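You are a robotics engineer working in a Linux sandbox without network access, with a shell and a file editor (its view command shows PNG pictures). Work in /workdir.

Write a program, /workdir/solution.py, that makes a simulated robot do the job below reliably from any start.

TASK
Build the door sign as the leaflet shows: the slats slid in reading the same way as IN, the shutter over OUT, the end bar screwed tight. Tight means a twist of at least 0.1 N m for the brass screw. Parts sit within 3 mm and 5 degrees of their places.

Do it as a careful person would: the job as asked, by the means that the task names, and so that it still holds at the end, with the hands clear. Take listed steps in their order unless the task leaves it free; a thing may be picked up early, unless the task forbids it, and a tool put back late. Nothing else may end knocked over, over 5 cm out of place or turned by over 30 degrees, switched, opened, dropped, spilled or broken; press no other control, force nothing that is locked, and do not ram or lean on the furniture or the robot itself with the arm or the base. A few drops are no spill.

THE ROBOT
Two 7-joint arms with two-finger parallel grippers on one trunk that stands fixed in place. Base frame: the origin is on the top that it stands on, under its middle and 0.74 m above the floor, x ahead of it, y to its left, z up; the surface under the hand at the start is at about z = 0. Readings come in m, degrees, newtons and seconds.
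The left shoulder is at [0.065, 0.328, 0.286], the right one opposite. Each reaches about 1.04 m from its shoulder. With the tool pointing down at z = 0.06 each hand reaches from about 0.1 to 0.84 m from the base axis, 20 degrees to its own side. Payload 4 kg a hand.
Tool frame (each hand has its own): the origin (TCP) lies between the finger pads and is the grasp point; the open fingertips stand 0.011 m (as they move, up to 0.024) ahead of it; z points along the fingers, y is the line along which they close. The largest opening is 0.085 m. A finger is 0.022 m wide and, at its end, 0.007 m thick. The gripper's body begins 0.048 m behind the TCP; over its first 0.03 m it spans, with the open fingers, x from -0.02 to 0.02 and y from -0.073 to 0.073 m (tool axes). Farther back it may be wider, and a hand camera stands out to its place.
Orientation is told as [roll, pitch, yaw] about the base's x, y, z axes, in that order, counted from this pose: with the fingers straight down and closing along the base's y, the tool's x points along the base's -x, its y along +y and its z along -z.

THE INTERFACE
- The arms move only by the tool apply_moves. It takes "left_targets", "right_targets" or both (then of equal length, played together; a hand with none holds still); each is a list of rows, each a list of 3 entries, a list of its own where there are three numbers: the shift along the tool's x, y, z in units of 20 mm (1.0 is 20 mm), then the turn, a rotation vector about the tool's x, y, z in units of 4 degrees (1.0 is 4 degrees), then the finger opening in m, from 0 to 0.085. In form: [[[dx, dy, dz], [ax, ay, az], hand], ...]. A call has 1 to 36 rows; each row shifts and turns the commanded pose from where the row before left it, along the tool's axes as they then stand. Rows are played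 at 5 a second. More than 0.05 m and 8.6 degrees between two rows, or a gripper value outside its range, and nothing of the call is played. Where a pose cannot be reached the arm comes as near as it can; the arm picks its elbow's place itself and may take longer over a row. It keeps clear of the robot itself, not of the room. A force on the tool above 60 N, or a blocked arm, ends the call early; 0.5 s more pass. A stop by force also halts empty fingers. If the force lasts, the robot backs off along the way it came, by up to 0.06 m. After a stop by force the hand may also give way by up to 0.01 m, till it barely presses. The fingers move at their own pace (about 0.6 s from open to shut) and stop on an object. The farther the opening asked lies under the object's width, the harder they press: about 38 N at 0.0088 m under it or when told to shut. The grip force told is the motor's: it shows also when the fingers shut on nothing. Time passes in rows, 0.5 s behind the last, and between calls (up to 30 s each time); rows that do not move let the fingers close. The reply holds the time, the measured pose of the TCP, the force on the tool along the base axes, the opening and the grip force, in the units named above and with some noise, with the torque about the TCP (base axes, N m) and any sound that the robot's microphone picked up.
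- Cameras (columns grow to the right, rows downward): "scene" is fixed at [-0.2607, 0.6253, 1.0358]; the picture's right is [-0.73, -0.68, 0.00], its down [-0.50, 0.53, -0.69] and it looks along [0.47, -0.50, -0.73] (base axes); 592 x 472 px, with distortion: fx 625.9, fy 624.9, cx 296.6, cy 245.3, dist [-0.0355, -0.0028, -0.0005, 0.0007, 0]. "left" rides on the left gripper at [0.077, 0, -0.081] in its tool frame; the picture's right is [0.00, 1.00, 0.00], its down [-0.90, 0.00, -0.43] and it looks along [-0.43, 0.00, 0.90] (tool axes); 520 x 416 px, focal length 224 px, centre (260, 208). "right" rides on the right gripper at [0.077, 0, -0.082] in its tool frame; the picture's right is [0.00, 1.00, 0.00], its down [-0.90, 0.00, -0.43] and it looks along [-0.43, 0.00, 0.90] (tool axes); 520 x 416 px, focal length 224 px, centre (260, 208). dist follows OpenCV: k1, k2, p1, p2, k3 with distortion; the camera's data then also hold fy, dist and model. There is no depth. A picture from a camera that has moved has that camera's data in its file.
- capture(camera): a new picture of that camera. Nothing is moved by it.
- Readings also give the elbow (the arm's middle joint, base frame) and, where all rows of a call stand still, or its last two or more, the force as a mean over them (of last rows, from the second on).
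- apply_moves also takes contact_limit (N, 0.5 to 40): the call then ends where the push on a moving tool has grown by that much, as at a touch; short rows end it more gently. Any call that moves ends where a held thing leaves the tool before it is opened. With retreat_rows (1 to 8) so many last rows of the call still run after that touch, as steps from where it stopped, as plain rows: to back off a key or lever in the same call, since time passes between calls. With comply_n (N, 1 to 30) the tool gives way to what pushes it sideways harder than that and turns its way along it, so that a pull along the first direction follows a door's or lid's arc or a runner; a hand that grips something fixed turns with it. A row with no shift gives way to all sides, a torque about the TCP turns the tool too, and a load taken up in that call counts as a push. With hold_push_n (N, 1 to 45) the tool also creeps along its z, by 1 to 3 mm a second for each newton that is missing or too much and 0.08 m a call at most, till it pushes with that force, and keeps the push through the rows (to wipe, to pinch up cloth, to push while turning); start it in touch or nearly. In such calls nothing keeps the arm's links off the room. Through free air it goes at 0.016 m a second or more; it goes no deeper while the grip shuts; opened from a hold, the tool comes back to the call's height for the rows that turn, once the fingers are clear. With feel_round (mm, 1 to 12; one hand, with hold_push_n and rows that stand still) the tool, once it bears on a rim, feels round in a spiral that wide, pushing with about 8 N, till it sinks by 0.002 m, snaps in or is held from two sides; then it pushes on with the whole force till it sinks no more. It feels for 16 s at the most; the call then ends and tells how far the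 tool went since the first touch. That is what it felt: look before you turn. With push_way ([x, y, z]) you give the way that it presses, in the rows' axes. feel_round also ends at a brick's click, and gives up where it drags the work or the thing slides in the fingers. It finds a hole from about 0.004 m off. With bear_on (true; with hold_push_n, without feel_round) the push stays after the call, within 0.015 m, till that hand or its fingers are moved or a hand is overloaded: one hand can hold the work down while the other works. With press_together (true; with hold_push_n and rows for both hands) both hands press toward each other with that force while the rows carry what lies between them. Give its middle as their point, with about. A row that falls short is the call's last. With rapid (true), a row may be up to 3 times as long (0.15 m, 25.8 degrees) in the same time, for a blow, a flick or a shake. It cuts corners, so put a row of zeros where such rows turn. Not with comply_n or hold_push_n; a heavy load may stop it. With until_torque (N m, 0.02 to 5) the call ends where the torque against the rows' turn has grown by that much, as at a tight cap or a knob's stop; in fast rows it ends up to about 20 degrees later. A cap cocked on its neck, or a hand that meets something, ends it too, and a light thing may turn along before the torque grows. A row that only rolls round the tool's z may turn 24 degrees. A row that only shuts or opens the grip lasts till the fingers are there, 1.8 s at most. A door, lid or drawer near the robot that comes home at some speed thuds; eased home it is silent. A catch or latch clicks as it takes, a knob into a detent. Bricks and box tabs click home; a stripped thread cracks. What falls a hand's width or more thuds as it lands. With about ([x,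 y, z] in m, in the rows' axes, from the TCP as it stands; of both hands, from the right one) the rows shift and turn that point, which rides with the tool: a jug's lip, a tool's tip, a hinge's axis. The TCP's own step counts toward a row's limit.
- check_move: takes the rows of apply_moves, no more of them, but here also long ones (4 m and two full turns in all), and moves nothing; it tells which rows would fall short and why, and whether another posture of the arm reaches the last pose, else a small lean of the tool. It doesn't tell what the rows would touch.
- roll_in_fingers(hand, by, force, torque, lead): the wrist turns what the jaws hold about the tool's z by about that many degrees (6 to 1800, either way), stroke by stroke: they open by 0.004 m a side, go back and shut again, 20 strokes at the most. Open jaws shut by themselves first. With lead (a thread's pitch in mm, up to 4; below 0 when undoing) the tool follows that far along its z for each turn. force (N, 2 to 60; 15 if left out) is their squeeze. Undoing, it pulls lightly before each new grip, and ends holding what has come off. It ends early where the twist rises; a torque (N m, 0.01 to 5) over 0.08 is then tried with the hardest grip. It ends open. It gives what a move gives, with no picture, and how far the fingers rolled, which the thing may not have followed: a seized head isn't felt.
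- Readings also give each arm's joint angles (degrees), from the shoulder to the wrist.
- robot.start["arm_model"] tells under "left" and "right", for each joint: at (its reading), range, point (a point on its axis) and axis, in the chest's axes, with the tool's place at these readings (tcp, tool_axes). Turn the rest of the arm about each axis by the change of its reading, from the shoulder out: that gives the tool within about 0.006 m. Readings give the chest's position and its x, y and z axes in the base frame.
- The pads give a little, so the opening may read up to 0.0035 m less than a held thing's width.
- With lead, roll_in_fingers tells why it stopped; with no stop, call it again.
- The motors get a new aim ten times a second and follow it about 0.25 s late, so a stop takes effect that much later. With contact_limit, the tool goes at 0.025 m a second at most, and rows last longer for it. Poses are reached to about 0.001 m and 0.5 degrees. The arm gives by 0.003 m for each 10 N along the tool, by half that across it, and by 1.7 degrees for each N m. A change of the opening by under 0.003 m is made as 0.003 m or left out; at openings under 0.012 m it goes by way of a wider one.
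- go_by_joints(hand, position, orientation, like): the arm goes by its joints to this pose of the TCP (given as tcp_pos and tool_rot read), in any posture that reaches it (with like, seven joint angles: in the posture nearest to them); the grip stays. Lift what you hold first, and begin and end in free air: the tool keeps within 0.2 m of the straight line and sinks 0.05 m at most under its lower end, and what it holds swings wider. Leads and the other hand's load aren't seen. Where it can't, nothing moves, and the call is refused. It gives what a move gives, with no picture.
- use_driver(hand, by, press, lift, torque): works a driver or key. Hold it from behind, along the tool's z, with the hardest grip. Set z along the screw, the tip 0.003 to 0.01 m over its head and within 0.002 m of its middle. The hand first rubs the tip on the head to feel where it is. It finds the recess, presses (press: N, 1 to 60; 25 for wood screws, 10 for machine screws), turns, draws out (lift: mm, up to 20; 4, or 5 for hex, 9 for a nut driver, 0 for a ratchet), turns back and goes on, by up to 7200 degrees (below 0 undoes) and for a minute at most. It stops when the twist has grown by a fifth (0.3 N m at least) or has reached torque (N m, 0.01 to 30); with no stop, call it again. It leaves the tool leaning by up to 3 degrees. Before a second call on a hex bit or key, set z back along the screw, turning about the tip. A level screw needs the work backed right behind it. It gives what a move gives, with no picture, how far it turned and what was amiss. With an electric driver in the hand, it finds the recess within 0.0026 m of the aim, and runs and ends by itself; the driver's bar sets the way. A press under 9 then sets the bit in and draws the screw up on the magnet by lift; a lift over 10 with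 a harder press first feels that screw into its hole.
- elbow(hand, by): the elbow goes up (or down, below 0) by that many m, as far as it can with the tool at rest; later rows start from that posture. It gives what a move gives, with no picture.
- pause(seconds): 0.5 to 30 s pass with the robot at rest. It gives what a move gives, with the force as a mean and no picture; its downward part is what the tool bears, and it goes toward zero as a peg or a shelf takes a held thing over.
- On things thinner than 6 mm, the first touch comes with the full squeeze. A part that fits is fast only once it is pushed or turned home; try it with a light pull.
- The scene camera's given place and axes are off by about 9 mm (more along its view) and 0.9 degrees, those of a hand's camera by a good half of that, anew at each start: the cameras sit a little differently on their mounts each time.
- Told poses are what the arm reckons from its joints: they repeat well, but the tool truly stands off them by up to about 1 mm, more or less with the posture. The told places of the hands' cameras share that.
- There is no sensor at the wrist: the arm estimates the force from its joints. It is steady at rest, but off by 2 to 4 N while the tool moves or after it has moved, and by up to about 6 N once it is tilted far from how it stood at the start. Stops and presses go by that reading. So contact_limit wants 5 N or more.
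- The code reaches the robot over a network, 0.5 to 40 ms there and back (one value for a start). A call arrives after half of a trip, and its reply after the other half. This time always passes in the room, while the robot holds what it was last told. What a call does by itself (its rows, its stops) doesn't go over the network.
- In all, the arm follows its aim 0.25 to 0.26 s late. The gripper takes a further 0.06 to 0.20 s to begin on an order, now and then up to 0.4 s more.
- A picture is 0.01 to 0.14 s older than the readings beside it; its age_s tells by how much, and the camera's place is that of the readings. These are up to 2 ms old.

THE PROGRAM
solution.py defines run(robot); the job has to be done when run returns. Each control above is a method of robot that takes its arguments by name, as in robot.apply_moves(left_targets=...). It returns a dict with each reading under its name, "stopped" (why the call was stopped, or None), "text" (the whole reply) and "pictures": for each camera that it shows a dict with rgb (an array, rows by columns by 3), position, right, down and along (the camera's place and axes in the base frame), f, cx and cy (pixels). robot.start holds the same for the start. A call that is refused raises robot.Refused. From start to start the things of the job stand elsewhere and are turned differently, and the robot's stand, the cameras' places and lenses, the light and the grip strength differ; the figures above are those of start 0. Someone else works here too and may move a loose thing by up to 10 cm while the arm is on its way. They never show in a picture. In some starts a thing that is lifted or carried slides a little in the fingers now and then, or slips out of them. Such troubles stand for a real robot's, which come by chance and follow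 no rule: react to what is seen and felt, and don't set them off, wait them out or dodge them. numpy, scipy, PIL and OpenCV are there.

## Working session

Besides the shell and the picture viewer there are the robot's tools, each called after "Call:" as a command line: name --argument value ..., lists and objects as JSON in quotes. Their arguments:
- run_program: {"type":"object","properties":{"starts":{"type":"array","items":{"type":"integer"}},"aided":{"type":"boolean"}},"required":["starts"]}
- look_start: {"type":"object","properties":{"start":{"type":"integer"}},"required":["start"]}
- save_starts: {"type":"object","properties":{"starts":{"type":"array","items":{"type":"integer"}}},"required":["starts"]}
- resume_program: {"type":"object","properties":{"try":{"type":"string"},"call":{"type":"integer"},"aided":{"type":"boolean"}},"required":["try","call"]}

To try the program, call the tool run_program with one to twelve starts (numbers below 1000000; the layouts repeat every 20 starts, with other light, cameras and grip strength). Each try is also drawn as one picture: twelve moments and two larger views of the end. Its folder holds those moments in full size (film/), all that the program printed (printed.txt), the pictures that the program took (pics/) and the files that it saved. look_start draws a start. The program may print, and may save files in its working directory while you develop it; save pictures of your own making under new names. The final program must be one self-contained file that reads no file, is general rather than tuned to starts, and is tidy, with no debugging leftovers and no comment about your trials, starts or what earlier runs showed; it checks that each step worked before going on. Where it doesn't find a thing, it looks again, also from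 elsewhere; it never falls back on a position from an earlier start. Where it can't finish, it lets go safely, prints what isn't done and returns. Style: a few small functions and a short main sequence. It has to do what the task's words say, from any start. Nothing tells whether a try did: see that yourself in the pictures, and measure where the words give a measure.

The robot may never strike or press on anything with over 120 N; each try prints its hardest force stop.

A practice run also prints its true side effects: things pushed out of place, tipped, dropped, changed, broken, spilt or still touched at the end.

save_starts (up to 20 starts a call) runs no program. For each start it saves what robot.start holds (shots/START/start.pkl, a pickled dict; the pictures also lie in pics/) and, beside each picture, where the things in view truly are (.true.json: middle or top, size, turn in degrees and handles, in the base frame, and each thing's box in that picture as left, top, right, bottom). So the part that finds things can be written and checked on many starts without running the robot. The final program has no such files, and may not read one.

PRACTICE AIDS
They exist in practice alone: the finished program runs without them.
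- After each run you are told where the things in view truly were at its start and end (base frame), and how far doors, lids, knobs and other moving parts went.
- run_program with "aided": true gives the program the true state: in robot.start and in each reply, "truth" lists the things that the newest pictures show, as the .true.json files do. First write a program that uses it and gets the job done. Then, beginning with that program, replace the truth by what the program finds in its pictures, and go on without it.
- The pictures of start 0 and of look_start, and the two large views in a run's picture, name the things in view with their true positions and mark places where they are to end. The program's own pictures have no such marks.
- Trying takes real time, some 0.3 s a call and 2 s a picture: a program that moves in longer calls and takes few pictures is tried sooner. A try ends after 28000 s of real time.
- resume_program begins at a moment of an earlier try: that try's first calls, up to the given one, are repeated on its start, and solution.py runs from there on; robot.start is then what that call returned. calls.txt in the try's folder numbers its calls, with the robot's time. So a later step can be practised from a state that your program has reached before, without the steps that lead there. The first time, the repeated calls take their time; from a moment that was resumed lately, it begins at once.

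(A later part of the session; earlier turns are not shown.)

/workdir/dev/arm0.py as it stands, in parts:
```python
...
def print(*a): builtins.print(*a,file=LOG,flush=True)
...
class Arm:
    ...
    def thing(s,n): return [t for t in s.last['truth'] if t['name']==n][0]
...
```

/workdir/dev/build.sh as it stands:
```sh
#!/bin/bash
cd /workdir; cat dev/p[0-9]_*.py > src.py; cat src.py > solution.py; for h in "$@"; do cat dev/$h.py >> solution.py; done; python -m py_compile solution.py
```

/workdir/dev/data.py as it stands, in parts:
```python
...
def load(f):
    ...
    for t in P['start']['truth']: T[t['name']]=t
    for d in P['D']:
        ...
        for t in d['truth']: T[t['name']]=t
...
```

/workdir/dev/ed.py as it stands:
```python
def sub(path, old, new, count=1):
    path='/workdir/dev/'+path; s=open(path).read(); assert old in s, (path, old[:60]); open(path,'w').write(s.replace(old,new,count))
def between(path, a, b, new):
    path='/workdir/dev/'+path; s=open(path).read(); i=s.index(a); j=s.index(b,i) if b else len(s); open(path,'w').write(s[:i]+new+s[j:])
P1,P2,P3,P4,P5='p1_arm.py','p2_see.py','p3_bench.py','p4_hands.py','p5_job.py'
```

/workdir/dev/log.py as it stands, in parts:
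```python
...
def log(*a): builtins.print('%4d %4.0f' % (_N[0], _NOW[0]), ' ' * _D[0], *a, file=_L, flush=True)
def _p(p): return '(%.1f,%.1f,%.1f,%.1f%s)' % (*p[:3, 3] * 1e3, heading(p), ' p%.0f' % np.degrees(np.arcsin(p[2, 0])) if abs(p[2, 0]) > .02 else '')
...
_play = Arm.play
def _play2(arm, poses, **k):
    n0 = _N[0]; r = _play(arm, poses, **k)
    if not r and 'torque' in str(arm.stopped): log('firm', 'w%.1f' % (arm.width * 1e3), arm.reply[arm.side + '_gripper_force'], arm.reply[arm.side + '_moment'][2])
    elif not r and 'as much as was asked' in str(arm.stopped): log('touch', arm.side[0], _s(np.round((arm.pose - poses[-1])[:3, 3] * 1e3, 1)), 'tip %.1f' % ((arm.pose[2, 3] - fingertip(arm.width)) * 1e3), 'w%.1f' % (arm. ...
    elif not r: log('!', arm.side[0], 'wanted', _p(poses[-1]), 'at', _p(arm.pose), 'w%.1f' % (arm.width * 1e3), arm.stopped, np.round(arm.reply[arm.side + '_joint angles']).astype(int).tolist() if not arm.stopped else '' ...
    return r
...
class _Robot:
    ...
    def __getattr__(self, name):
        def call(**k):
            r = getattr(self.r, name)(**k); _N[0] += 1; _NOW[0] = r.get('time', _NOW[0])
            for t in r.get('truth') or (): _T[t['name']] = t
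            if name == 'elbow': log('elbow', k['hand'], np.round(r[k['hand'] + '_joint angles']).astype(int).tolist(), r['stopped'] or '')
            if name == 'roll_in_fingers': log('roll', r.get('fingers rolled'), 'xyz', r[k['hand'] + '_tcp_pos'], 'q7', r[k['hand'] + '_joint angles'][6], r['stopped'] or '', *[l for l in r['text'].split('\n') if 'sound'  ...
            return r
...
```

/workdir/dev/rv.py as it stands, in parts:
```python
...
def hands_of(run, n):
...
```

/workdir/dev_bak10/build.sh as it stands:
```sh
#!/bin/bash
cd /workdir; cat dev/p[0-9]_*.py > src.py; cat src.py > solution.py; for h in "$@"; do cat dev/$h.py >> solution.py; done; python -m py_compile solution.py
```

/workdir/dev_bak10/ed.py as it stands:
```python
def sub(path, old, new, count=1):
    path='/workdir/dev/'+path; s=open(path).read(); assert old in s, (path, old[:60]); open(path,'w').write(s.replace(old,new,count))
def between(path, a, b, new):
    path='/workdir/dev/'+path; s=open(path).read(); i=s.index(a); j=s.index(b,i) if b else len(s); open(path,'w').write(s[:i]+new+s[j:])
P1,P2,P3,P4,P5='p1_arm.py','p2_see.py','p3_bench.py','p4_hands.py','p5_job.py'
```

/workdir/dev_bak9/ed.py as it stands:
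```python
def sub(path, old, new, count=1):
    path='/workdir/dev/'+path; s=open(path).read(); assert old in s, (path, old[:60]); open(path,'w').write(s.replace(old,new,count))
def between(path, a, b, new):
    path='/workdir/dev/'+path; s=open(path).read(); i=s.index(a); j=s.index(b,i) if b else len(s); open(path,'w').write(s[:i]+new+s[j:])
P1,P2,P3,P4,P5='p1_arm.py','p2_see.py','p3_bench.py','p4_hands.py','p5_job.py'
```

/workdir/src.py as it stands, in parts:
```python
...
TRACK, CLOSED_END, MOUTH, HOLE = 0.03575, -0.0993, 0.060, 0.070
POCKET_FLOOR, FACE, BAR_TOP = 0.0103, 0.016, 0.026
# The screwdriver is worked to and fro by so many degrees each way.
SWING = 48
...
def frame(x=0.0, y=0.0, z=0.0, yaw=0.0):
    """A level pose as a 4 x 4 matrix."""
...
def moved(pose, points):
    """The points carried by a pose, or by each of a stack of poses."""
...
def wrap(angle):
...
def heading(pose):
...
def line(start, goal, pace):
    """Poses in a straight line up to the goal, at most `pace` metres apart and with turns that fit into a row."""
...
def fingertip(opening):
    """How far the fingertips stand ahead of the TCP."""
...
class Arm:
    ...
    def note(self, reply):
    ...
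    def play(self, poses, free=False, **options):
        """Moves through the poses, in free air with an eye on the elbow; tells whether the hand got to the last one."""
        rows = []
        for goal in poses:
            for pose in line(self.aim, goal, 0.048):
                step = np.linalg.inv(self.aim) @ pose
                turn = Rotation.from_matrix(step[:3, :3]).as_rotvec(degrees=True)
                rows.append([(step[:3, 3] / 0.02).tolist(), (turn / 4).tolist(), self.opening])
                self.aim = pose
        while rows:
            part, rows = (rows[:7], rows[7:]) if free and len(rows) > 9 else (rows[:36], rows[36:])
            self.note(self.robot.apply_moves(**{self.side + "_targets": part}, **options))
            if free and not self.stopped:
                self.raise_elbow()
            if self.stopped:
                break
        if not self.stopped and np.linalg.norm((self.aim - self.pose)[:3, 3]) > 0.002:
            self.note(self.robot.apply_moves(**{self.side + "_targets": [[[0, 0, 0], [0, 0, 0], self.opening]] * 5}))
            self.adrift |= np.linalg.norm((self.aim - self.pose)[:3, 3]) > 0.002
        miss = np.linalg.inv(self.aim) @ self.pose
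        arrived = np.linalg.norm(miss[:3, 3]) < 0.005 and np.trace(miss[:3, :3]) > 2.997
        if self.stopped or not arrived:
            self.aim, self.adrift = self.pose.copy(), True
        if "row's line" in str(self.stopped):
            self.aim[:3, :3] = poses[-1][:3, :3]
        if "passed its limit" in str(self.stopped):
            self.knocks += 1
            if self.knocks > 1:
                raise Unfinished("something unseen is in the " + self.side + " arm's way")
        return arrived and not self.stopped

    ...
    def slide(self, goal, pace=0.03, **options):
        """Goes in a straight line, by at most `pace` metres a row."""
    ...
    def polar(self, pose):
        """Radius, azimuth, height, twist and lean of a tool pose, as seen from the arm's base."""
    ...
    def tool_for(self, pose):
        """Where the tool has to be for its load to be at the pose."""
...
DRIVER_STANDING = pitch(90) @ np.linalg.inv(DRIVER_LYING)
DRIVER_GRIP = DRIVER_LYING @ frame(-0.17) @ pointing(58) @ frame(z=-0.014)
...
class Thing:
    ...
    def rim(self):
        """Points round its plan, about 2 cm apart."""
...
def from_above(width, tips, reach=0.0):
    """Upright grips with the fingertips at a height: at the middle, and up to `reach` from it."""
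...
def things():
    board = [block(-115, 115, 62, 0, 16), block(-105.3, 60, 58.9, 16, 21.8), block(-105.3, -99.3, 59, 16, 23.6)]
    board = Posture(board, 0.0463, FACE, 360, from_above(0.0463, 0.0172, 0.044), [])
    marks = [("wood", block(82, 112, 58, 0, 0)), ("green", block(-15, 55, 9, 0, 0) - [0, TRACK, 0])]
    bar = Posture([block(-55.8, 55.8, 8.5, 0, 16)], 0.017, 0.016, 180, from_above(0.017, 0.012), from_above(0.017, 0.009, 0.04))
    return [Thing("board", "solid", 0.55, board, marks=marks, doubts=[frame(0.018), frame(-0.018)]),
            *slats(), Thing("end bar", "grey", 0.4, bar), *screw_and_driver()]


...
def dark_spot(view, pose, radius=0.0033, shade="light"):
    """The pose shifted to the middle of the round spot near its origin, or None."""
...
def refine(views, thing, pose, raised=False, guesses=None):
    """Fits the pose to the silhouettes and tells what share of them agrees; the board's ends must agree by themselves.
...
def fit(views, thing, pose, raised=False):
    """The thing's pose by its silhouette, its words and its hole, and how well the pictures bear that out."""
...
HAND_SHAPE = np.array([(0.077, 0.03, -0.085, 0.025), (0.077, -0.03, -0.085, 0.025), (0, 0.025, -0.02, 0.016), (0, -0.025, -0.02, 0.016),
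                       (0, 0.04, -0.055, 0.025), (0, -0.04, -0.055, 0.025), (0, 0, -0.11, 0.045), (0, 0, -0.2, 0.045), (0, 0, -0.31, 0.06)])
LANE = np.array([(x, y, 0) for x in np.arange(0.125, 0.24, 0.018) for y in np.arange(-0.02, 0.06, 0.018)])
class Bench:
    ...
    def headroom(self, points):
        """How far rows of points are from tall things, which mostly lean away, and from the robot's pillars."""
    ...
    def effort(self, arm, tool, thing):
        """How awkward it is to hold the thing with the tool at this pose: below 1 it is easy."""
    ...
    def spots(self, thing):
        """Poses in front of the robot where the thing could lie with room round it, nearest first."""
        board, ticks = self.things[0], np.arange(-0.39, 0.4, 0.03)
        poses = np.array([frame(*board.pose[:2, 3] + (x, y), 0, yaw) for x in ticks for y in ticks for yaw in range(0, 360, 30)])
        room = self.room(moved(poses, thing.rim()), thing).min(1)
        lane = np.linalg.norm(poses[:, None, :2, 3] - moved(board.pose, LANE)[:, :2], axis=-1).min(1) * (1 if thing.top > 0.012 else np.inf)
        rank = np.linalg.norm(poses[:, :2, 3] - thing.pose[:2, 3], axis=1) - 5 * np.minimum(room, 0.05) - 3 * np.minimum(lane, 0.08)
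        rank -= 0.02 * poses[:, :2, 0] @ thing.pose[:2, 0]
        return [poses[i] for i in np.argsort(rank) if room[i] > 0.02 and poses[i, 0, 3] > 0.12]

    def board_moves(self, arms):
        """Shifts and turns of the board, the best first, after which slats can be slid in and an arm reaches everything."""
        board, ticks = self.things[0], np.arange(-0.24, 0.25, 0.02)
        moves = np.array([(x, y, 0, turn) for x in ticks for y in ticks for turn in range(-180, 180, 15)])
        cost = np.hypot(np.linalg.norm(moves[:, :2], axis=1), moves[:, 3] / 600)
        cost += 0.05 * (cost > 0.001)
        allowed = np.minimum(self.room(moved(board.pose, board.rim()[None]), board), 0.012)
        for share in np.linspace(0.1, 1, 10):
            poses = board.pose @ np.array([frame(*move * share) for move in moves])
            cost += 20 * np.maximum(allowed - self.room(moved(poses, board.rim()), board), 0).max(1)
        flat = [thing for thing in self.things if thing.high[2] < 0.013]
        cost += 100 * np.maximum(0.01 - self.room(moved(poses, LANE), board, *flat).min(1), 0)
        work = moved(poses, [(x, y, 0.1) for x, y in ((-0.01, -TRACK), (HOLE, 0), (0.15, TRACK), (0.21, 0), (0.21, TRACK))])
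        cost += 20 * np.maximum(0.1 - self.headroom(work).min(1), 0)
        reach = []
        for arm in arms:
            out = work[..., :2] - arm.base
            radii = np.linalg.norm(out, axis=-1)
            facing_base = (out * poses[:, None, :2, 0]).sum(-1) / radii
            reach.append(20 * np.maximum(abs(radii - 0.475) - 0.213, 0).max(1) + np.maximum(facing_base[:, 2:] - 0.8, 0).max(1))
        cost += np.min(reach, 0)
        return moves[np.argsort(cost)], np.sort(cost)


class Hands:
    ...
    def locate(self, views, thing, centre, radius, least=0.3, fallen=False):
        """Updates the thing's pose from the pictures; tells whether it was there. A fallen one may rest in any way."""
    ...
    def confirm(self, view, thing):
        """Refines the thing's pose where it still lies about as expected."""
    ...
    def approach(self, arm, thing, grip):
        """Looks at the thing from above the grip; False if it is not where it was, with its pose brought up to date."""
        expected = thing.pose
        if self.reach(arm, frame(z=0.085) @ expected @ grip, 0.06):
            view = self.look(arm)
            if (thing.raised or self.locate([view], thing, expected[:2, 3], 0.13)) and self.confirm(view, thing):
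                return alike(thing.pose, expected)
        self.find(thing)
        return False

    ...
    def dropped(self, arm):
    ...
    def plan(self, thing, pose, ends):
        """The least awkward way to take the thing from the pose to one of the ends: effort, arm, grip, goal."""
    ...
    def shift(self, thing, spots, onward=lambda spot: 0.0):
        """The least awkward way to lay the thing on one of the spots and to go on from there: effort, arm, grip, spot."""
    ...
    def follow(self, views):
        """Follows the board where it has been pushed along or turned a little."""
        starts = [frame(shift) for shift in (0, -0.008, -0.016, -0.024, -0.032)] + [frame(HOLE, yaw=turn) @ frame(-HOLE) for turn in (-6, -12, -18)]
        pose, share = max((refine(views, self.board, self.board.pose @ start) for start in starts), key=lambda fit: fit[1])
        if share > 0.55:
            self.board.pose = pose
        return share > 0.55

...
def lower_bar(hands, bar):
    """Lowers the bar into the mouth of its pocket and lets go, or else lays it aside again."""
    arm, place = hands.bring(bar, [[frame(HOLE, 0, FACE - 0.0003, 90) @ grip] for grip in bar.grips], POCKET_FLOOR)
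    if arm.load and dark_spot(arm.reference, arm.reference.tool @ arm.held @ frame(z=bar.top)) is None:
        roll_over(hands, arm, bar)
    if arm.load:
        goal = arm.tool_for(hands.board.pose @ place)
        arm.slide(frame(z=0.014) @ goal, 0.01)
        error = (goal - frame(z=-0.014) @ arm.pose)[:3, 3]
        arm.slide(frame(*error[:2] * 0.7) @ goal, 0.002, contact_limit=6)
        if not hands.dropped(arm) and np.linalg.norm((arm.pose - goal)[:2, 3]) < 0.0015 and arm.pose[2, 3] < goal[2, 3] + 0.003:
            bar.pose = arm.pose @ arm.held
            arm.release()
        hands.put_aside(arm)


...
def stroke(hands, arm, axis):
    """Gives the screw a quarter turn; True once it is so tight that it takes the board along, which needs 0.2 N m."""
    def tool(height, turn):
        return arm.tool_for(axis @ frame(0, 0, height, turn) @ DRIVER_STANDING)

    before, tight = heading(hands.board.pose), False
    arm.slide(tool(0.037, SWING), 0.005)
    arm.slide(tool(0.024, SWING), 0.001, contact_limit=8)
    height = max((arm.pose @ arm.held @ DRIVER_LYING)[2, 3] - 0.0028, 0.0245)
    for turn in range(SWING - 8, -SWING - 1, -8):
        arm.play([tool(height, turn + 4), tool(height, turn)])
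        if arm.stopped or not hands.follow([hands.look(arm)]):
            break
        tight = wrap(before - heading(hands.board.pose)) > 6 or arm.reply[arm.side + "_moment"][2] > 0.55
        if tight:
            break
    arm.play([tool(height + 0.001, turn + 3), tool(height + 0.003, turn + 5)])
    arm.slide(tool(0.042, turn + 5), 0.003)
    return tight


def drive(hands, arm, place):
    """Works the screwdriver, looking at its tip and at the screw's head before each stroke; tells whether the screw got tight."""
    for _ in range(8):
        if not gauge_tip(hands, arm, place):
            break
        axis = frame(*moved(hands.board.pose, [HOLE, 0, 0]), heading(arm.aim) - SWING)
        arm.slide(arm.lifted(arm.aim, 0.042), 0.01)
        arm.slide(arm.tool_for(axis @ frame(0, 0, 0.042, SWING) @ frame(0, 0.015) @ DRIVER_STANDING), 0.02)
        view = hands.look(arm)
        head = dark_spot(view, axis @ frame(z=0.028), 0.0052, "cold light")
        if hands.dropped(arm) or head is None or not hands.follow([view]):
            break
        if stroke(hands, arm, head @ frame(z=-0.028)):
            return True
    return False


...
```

```bash
cd /workdir; grep -B4 -A3 -E "close_on .*False" runs/064_start115/log.txt | sed -E 's/ +/ /g' | cut -c1-200; cd dev; cat > /tmp/e.py <<'E'
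from ed import *
between(P1,'''        rows = []
        for goal in poses:''','''            self.note(self.robot.apply_moves(**{self.side + "_targets": part}''','''        rows, rolls = [], []
        for goal in poses:
            for pose in line(self.aim, goal, 0.048):
                step, joints = np.linalg.inv(self.aim) @ pose, self.joints(pose)
                turn = Rotation.from_matrix(step[:3, :3]).as_rotvec(degrees=True)
                rows.append([(step[:3, 3] / 0.02).tolist(), (turn / 4).tolist(), self.opening])
                rolls.append(0.0 if joints is None else joints[4])
                self.aim = pose
        while rows:
            count = min(8, np.argmax(abs(np.append(rolls, np.inf) - rolls[0]) > 18)) if free else 36
            part, rows, rolls = rows[:count], rows[count:], rolls[count:]
''')
sub(P1,'if self.knocks > 1:','if self.knocks > 2:')
sub(P1,'POCKET_FLOOR, FACE, BAR_TOP = 0.0103, 0.016, 0.026','POCKET_FLOOR, FACE, BAR_TOP, SLAT_TOP = 0.0103, 0.016, 0.026, 0.027')
sub(P2,'from_above(0.017, 0.012), from_above(0.017, 0.009, 0.04)','from_above(0.017, 0.0103), from_above(0.017, 0.008, 0.04)')
between(P3,'''        """Poses in front of the robot where''','''    def board_moves''','''        """Poses in front of the robot where the thing could lie, with room round it and a clear way to the board, nearest first."""
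        board, ticks = self.things[0], np.arange(-0.39, 0.4, 0.03)
        poses = np.array([frame(*board.pose[:2, 3] + (x, y), 0, yaw) for x in ticks for y in ticks for yaw in range(0, 360, 30)])
        room, ends = self.room(moved(poses, thing.rim()), thing).min(1), moved(poses, [thing.low * [1, 0, 0], thing.high * [1, 0, 0]])
        way = self.headroom(np.hstack(np.linspace(ends, board.pose[:3, 3], 14))).min(1)
        lane = np.linalg.norm(poses[:, None, :2, 3] - moved(board.pose, LANE)[:, :2], axis=-1).min(1) * (1 if thing.top > 0.012 else np.inf)
        rank = np.linalg.norm(poses[:, :2, 3] - thing.pose[:2, 3], axis=1) - 5 * np.minimum(room, 0.05) - 3 * np.minimum(lane, 0.08)
        rank -= 0.02 * poses[:, :2, 0] @ thing.pose[:2, 0]
        return [poses[i] for i in np.argsort(rank) if room[i] > 0.02 and way[i] > 0.04 and poses[i, 0, 3] > 0.12]

''')
sub(P4,'''            if (thing.raised or self.locate([view], thing, expected[:2, 3], 0.13)) and self.confirm(view, thing):
''','''            if not thing.raised:
                self.locate([view], thing, expected[:2, 3], 0.13)
            if self.confirm(view, thing):
''')
between(P4,'''        pose, share = max((refine(views, self.board''','''        if share > 0.55:''','''        fits = [refine(views, self.board, self.board.pose @ start) for start in starts]
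        pose, share = max([(pose, share * (np.linalg.norm((pose - self.board.pose)[:2, 3]) < 0.042)) for pose, share in fits], key=lambda fit: fit[1])
''')
sub(P5,'''        goal = arm.tool_for(hands.board.pose @ place)
        arm.slide(frame(z=0.014) @ goal, 0.01)''','''        goal = arm.tool_for(hands.board.pose @ place)
        goal[2, 3] = SLAT_TOP + 0.0008 + fingertip(bar.width)
        arm.slide(frame(z=0.014) @ goal, 0.01)''')
sub(P5,'frame(HOLE, 0, FACE - 0.0003, 90)','frame(HOLE, 0, FACE, 90)')
sub(P5,'"""Lowers the bar into the mouth of its pocket and lets go,','"""Lowers the bar to the mouth of its pocket, the fingertips just above the slats, and lets go,')
sub(P5,'before, tight = heading(hands.board.pose), False','before, tight, twists = heading(hands.board.pose), False, [0.0]')
sub(P5,'''        tight = wrap(before - heading(hands.board.pose)) > 6 or arm.reply[arm.side + "_moment"][2] > 0.55
''','''        twists.append(arm.reply[arm.side + "_moment"][2])
        tight = wrap(before - heading(hands.board.pose)) > 6 or np.mean(twists[-2:]) > 0.65
''')
sub(P5,'''        head = dark_spot(view, axis @ frame(z=0.028), 0.0052, "cold light")
        if hands.dropped(arm) or head is None or not hands.follow([view]):
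            break
        if stroke(hands, arm, head @ frame(z=-0.028)):''','''        if hands.dropped(arm) or not hands.follow([view]):
            break
        head = dark_spot(view, frame(*moved(hands.board.pose, [HOLE, 0, 0.028]), heading(axis)), 0.0052, "cold light")
        if head is None:
            break
        if stroke(hands, arm, head @ frame(z=-0.028)):''')
E
python3 /tmp/e.py; cat resume.py
```

```text
 174 295 elbow left [58, 30, -16, 109, 11, 43, 109] 
 175 295 locate [v175] shutter [0.2, -0.054] 0.13 -> True (199.4,-53.2,0.0,169.2) true(-0.7,0.7,11.0,0.8) tilt0
 175 295 confirm v175 shutter -> True s0.81 (199.5,-53.3,0.0,169.2) true(-0.7,0.6,11.0,0.8) tilt0
 177 296 confirm v177 shutter -> False s0.05 (199.5,-53.3,0.0,169.2) true(-59.5,26.0,11.0,-0.2) tilt0
 177 296 close_on L shutter (0.0,0.0,28.0,0.0) -> False w39.0 f0.0
 178 298 find shutter
 191 312 follow [v183,v187,v191] -> True s0.87 (219.6,78.0,0.0,8.4) true(-0.6,0.1,12.0,0.6) tilt0
 191 312 locate [v183,v187,v191] shutter [0.199, -0.053] 0.25 0.22 True -> True (253.7,-90.0,0.0,168.9) true(0.7,0.1,11.0,0.1) tilt0


import json as _json, glob as _glob, types as _types
def _restore(robot):
    """Rebuilds the program's state from an earlier logged try."""
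    cfg = _json.load(open('/workdir/dev/resume.json'))
    runs = cfg['runs']
    start = int(runs[0].split('start')[1].split('_')[0])
    first = pickle.load(open('/workdir/shots/%d/start.pkl' % (start % 20), 'rb'))
    real = robot.start
    robot.start = {**first, **{k: v for k, v in real.items() if k != 'pictures'}}
    hands = Hands(robot)
    d = '/workdir/runs/' + runs[0]
    V = pickle.load(open(d + '/views.pkl', 'rb'))
    files = [f for f in sorted(_glob.glob(d + '/pics/*.png'), key=lambda f: int(f.split('/')[-1].split('_')[0])) if not f.split('/')[-1].startswith('000_')][-len(V):]
    past = [v for v in V if v['n'] <= cfg['call']]
    for arm in hands.arms:
        mine = [v for v in past if v['side'] == arm.side]
        arm.mount, arm.lever = mine[-1]['mount'], mine[-1]['lever']
        arm.opening = 0.0 if arm.width < 0.002 else min(arm.width, 0.085)
        arm.parked = arm.polar(arm.pose)[0] < 0.19
    views = []
    k = next(i for i, v in enumerate(V) if v['poses']['screw'] is not None)
    for v, f in zip(V[:k], files):
        j = _json.load(open(f[:-4] + '.json')); j = j.get('camera', j) if isinstance(j.get('camera'), dict) else j
        j['rgb'] = cv2.imread(f)[..., ::-1].copy()
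        views.append(View(_types.SimpleNamespace(pose=v['pose'], width=v['width'], mount=V[k]['mount'] * 0, lever=v['lever'], load=None), j))
    T = [v['truth']['cross screwdriver'] for v in past if 'cross screwdriver' in v['truth']][-1]
    for v in V: v['poses'].setdefault('screwdriver', frame(*T['centre'][:2], 0, T['yaw']))
    for t in hands.things: t.pose = V[k]['poses'][t.name]
    hands.bench = Bench(views, hands.things, hands.arms)
    for t in hands.things:
        t.pose = past[-1]['poses'][t.name]
        t.fitted = t.pose is None or t.name in cfg.get('fitted', ())
        if t.fitted: t.pose = None
    hands.arms = [arm for arm in hands.arms if arm.polar(hands.board.pose)[0] < 0.85]
    _N[0] = cfg['call']
    return hands
def _show(arm, tag=''):
    r = arm.reply
    log(tag, _p(arm.pose), 'tip %.2f' % ((arm.pose[2, 3] - fingertip(arm.width)) * 1e3), 'err', _s((arm.pose - arm.aim)[:3, 3] * 1e3), 'F', r[arm.side + '_ft_force'], 'M', r[arm.side + '_moment'], 'w%.1f' % (arm.width * 1e3), r[arm.side + '_gripper_force'], 'q7', r[arm.side + '_joint angles'][6], (r['stopped'] or '')[:60])
def run(robot):
    for t in robot.start.get('truth') or (): _T[t['name']] = t
    hands = _restore(_Robot(robot))
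    try: trial(hands)
    except Exception: log(traceback.format_exc())
    log('END', _inboard())Traceback (most recent call last):
  File "/tmp/e.py", line 1, in <module>
    from ed import *
ModuleNotFoundError: No module named 'ed'
```

```bash
cd /workdir/dev; cp /tmp/e.py e.py; python3 e.py; rm e.py; python3 - <<'E'
from ed import *
sub('log.py','''def _play2(arm, poses, **k):
    n0 = _N[0]; r''','''def _near(arm, poses):
    L, M = _T.get('leaflet'), _T.get('mug'); worst = {}
    for P in poses:
        pts = moved(P, HAND_SHAPE[:, :3]); rad = HAND_SHAPE[:, 3]
        if arm.load: c = moved(P @ arm.held, arm.load.corners); pts = np.vstack([pts, c]); rad = np.append(rad, np.zeros(len(c)))
        if L:
            x, y, z = moved(np.linalg.inv(frame(*L['centre'][:2], 0, L['yaw'])), pts).T
            out = np.array([abs(x) - .21, (-(y + .0965) + .44 * z) * .915, z - .265])
            d = np.where(out.max(0) < 0, out.max(0), np.linalg.norm(np.maximum(out, 0), axis=0)) - rad
            worst['leaflet'] = min(worst.get('leaflet', (1,)), (d.min(), int(d.argmin())))
        if M:
            out = np.array([np.linalg.norm(pts[:, :2] - M['centre'][:2], axis=1) - .055, pts[:, 2] - .095])
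            d = np.linalg.norm(np.maximum(out, 0), axis=0) - rad
            worst['mug'] = min(worst.get('mug', (1,)), (d.min(), int(d.argmin())))
    for k, v in worst.items():
        if v[0] < .015: log('NEAR', k, '%.0f' % (v[0] * 1e3), 'point', v[1], _p(poses[-1]))
def _play2(arm, poses, **k):
    _near(arm, poses)
    n0 = _N[0]; r''')
sub('log.py','''            if name == 'elbow':''','''            for side in ('left', 'right') if 'leaflet' in _T and 'left_elbow' in r else ():
                L = _T.setdefault('wall', _T['leaflet']); gap = .1035 - moved(np.linalg.inv(frame(*L['centre'][:2], 0, L['yaw'])), r[side + '_elbow'])[1]
                if gap < .12 and name != 'capture': log('WALL', side, '%.0f' % (gap * 1e3), np.round(r[side + '_joint angles']).astype(int).tolist())
            if name == 'elbow':''')
E
cd ..; dev/build.sh log; cat > /tmp/a.py <<'E'
import sys,time; sys.path.insert(0,'/workdir/dev')
from rv import *
for run,n in (('064_start107',433),('064_start116',356),('064_start102',430),('064_start109',365),('064_start101',356)):
    h=hands_of(run,n); d=h.things[6]
    for t in h.things[1:6]: t.fitted=True; t.pose=None
    t0=time.time(); S=h.bench.spots(d); 
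    ways = [[frame(0.14, 0.02, 0, yaw + SWING), *(frame(HOLE, 0, 0.03, yaw + turn) for turn in range(-SWING, SWING + 1, 16))] for yaw in range(0, 360, 15)]
    ways=h.board.pose@(np.array(ways) @ DRIVER_STANDING @ DRIVER_GRIP)
    ends = [(max(h.bench.effort(arm, pose, d) for pose in way), arm, arm.polar(way[0])[3], way[0]) for arm in h.arms for way in ways]
    least = {arm: min(end[0] for end in ends if end[1] is arm) for arm in h.arms}
    ends = [end for end in ends if end[0] <= least[end[1]] + 0.5]
    e=h.plan(d,d.pose,ends); s=h.shift(d,S[:800],lambda spot:h.plan(d,spot,ends)[0])
    print(run,len(S),'direct %.2f'%e[0],'detour %.2f'%s[0],s[1].side,s[3][:2,3]*1e3,heading(s[3]),'%.1fs'%(time.time()-t0))
E
python3 /tmp/a.py
```

```text
064_start107 590 direct 34.57 detour 1.76 right [132.4 212.6] 180.0 0.5s
064_start116 684 direct inf detour 0.95 left [ 201.6 -207.3] 180.0 0.5s
064_start102 412 direct 26.60 detour 1.30 left [256.4 338.3] 150.0 0.4s
064_start109 824 direct inf detour 0.90 right [436.2  67.6] -59.99999999999999 0.4s
064_start101 1150 direct inf detour 1.93 right [ 246.4 -811.6] 180.0 0.3s
```

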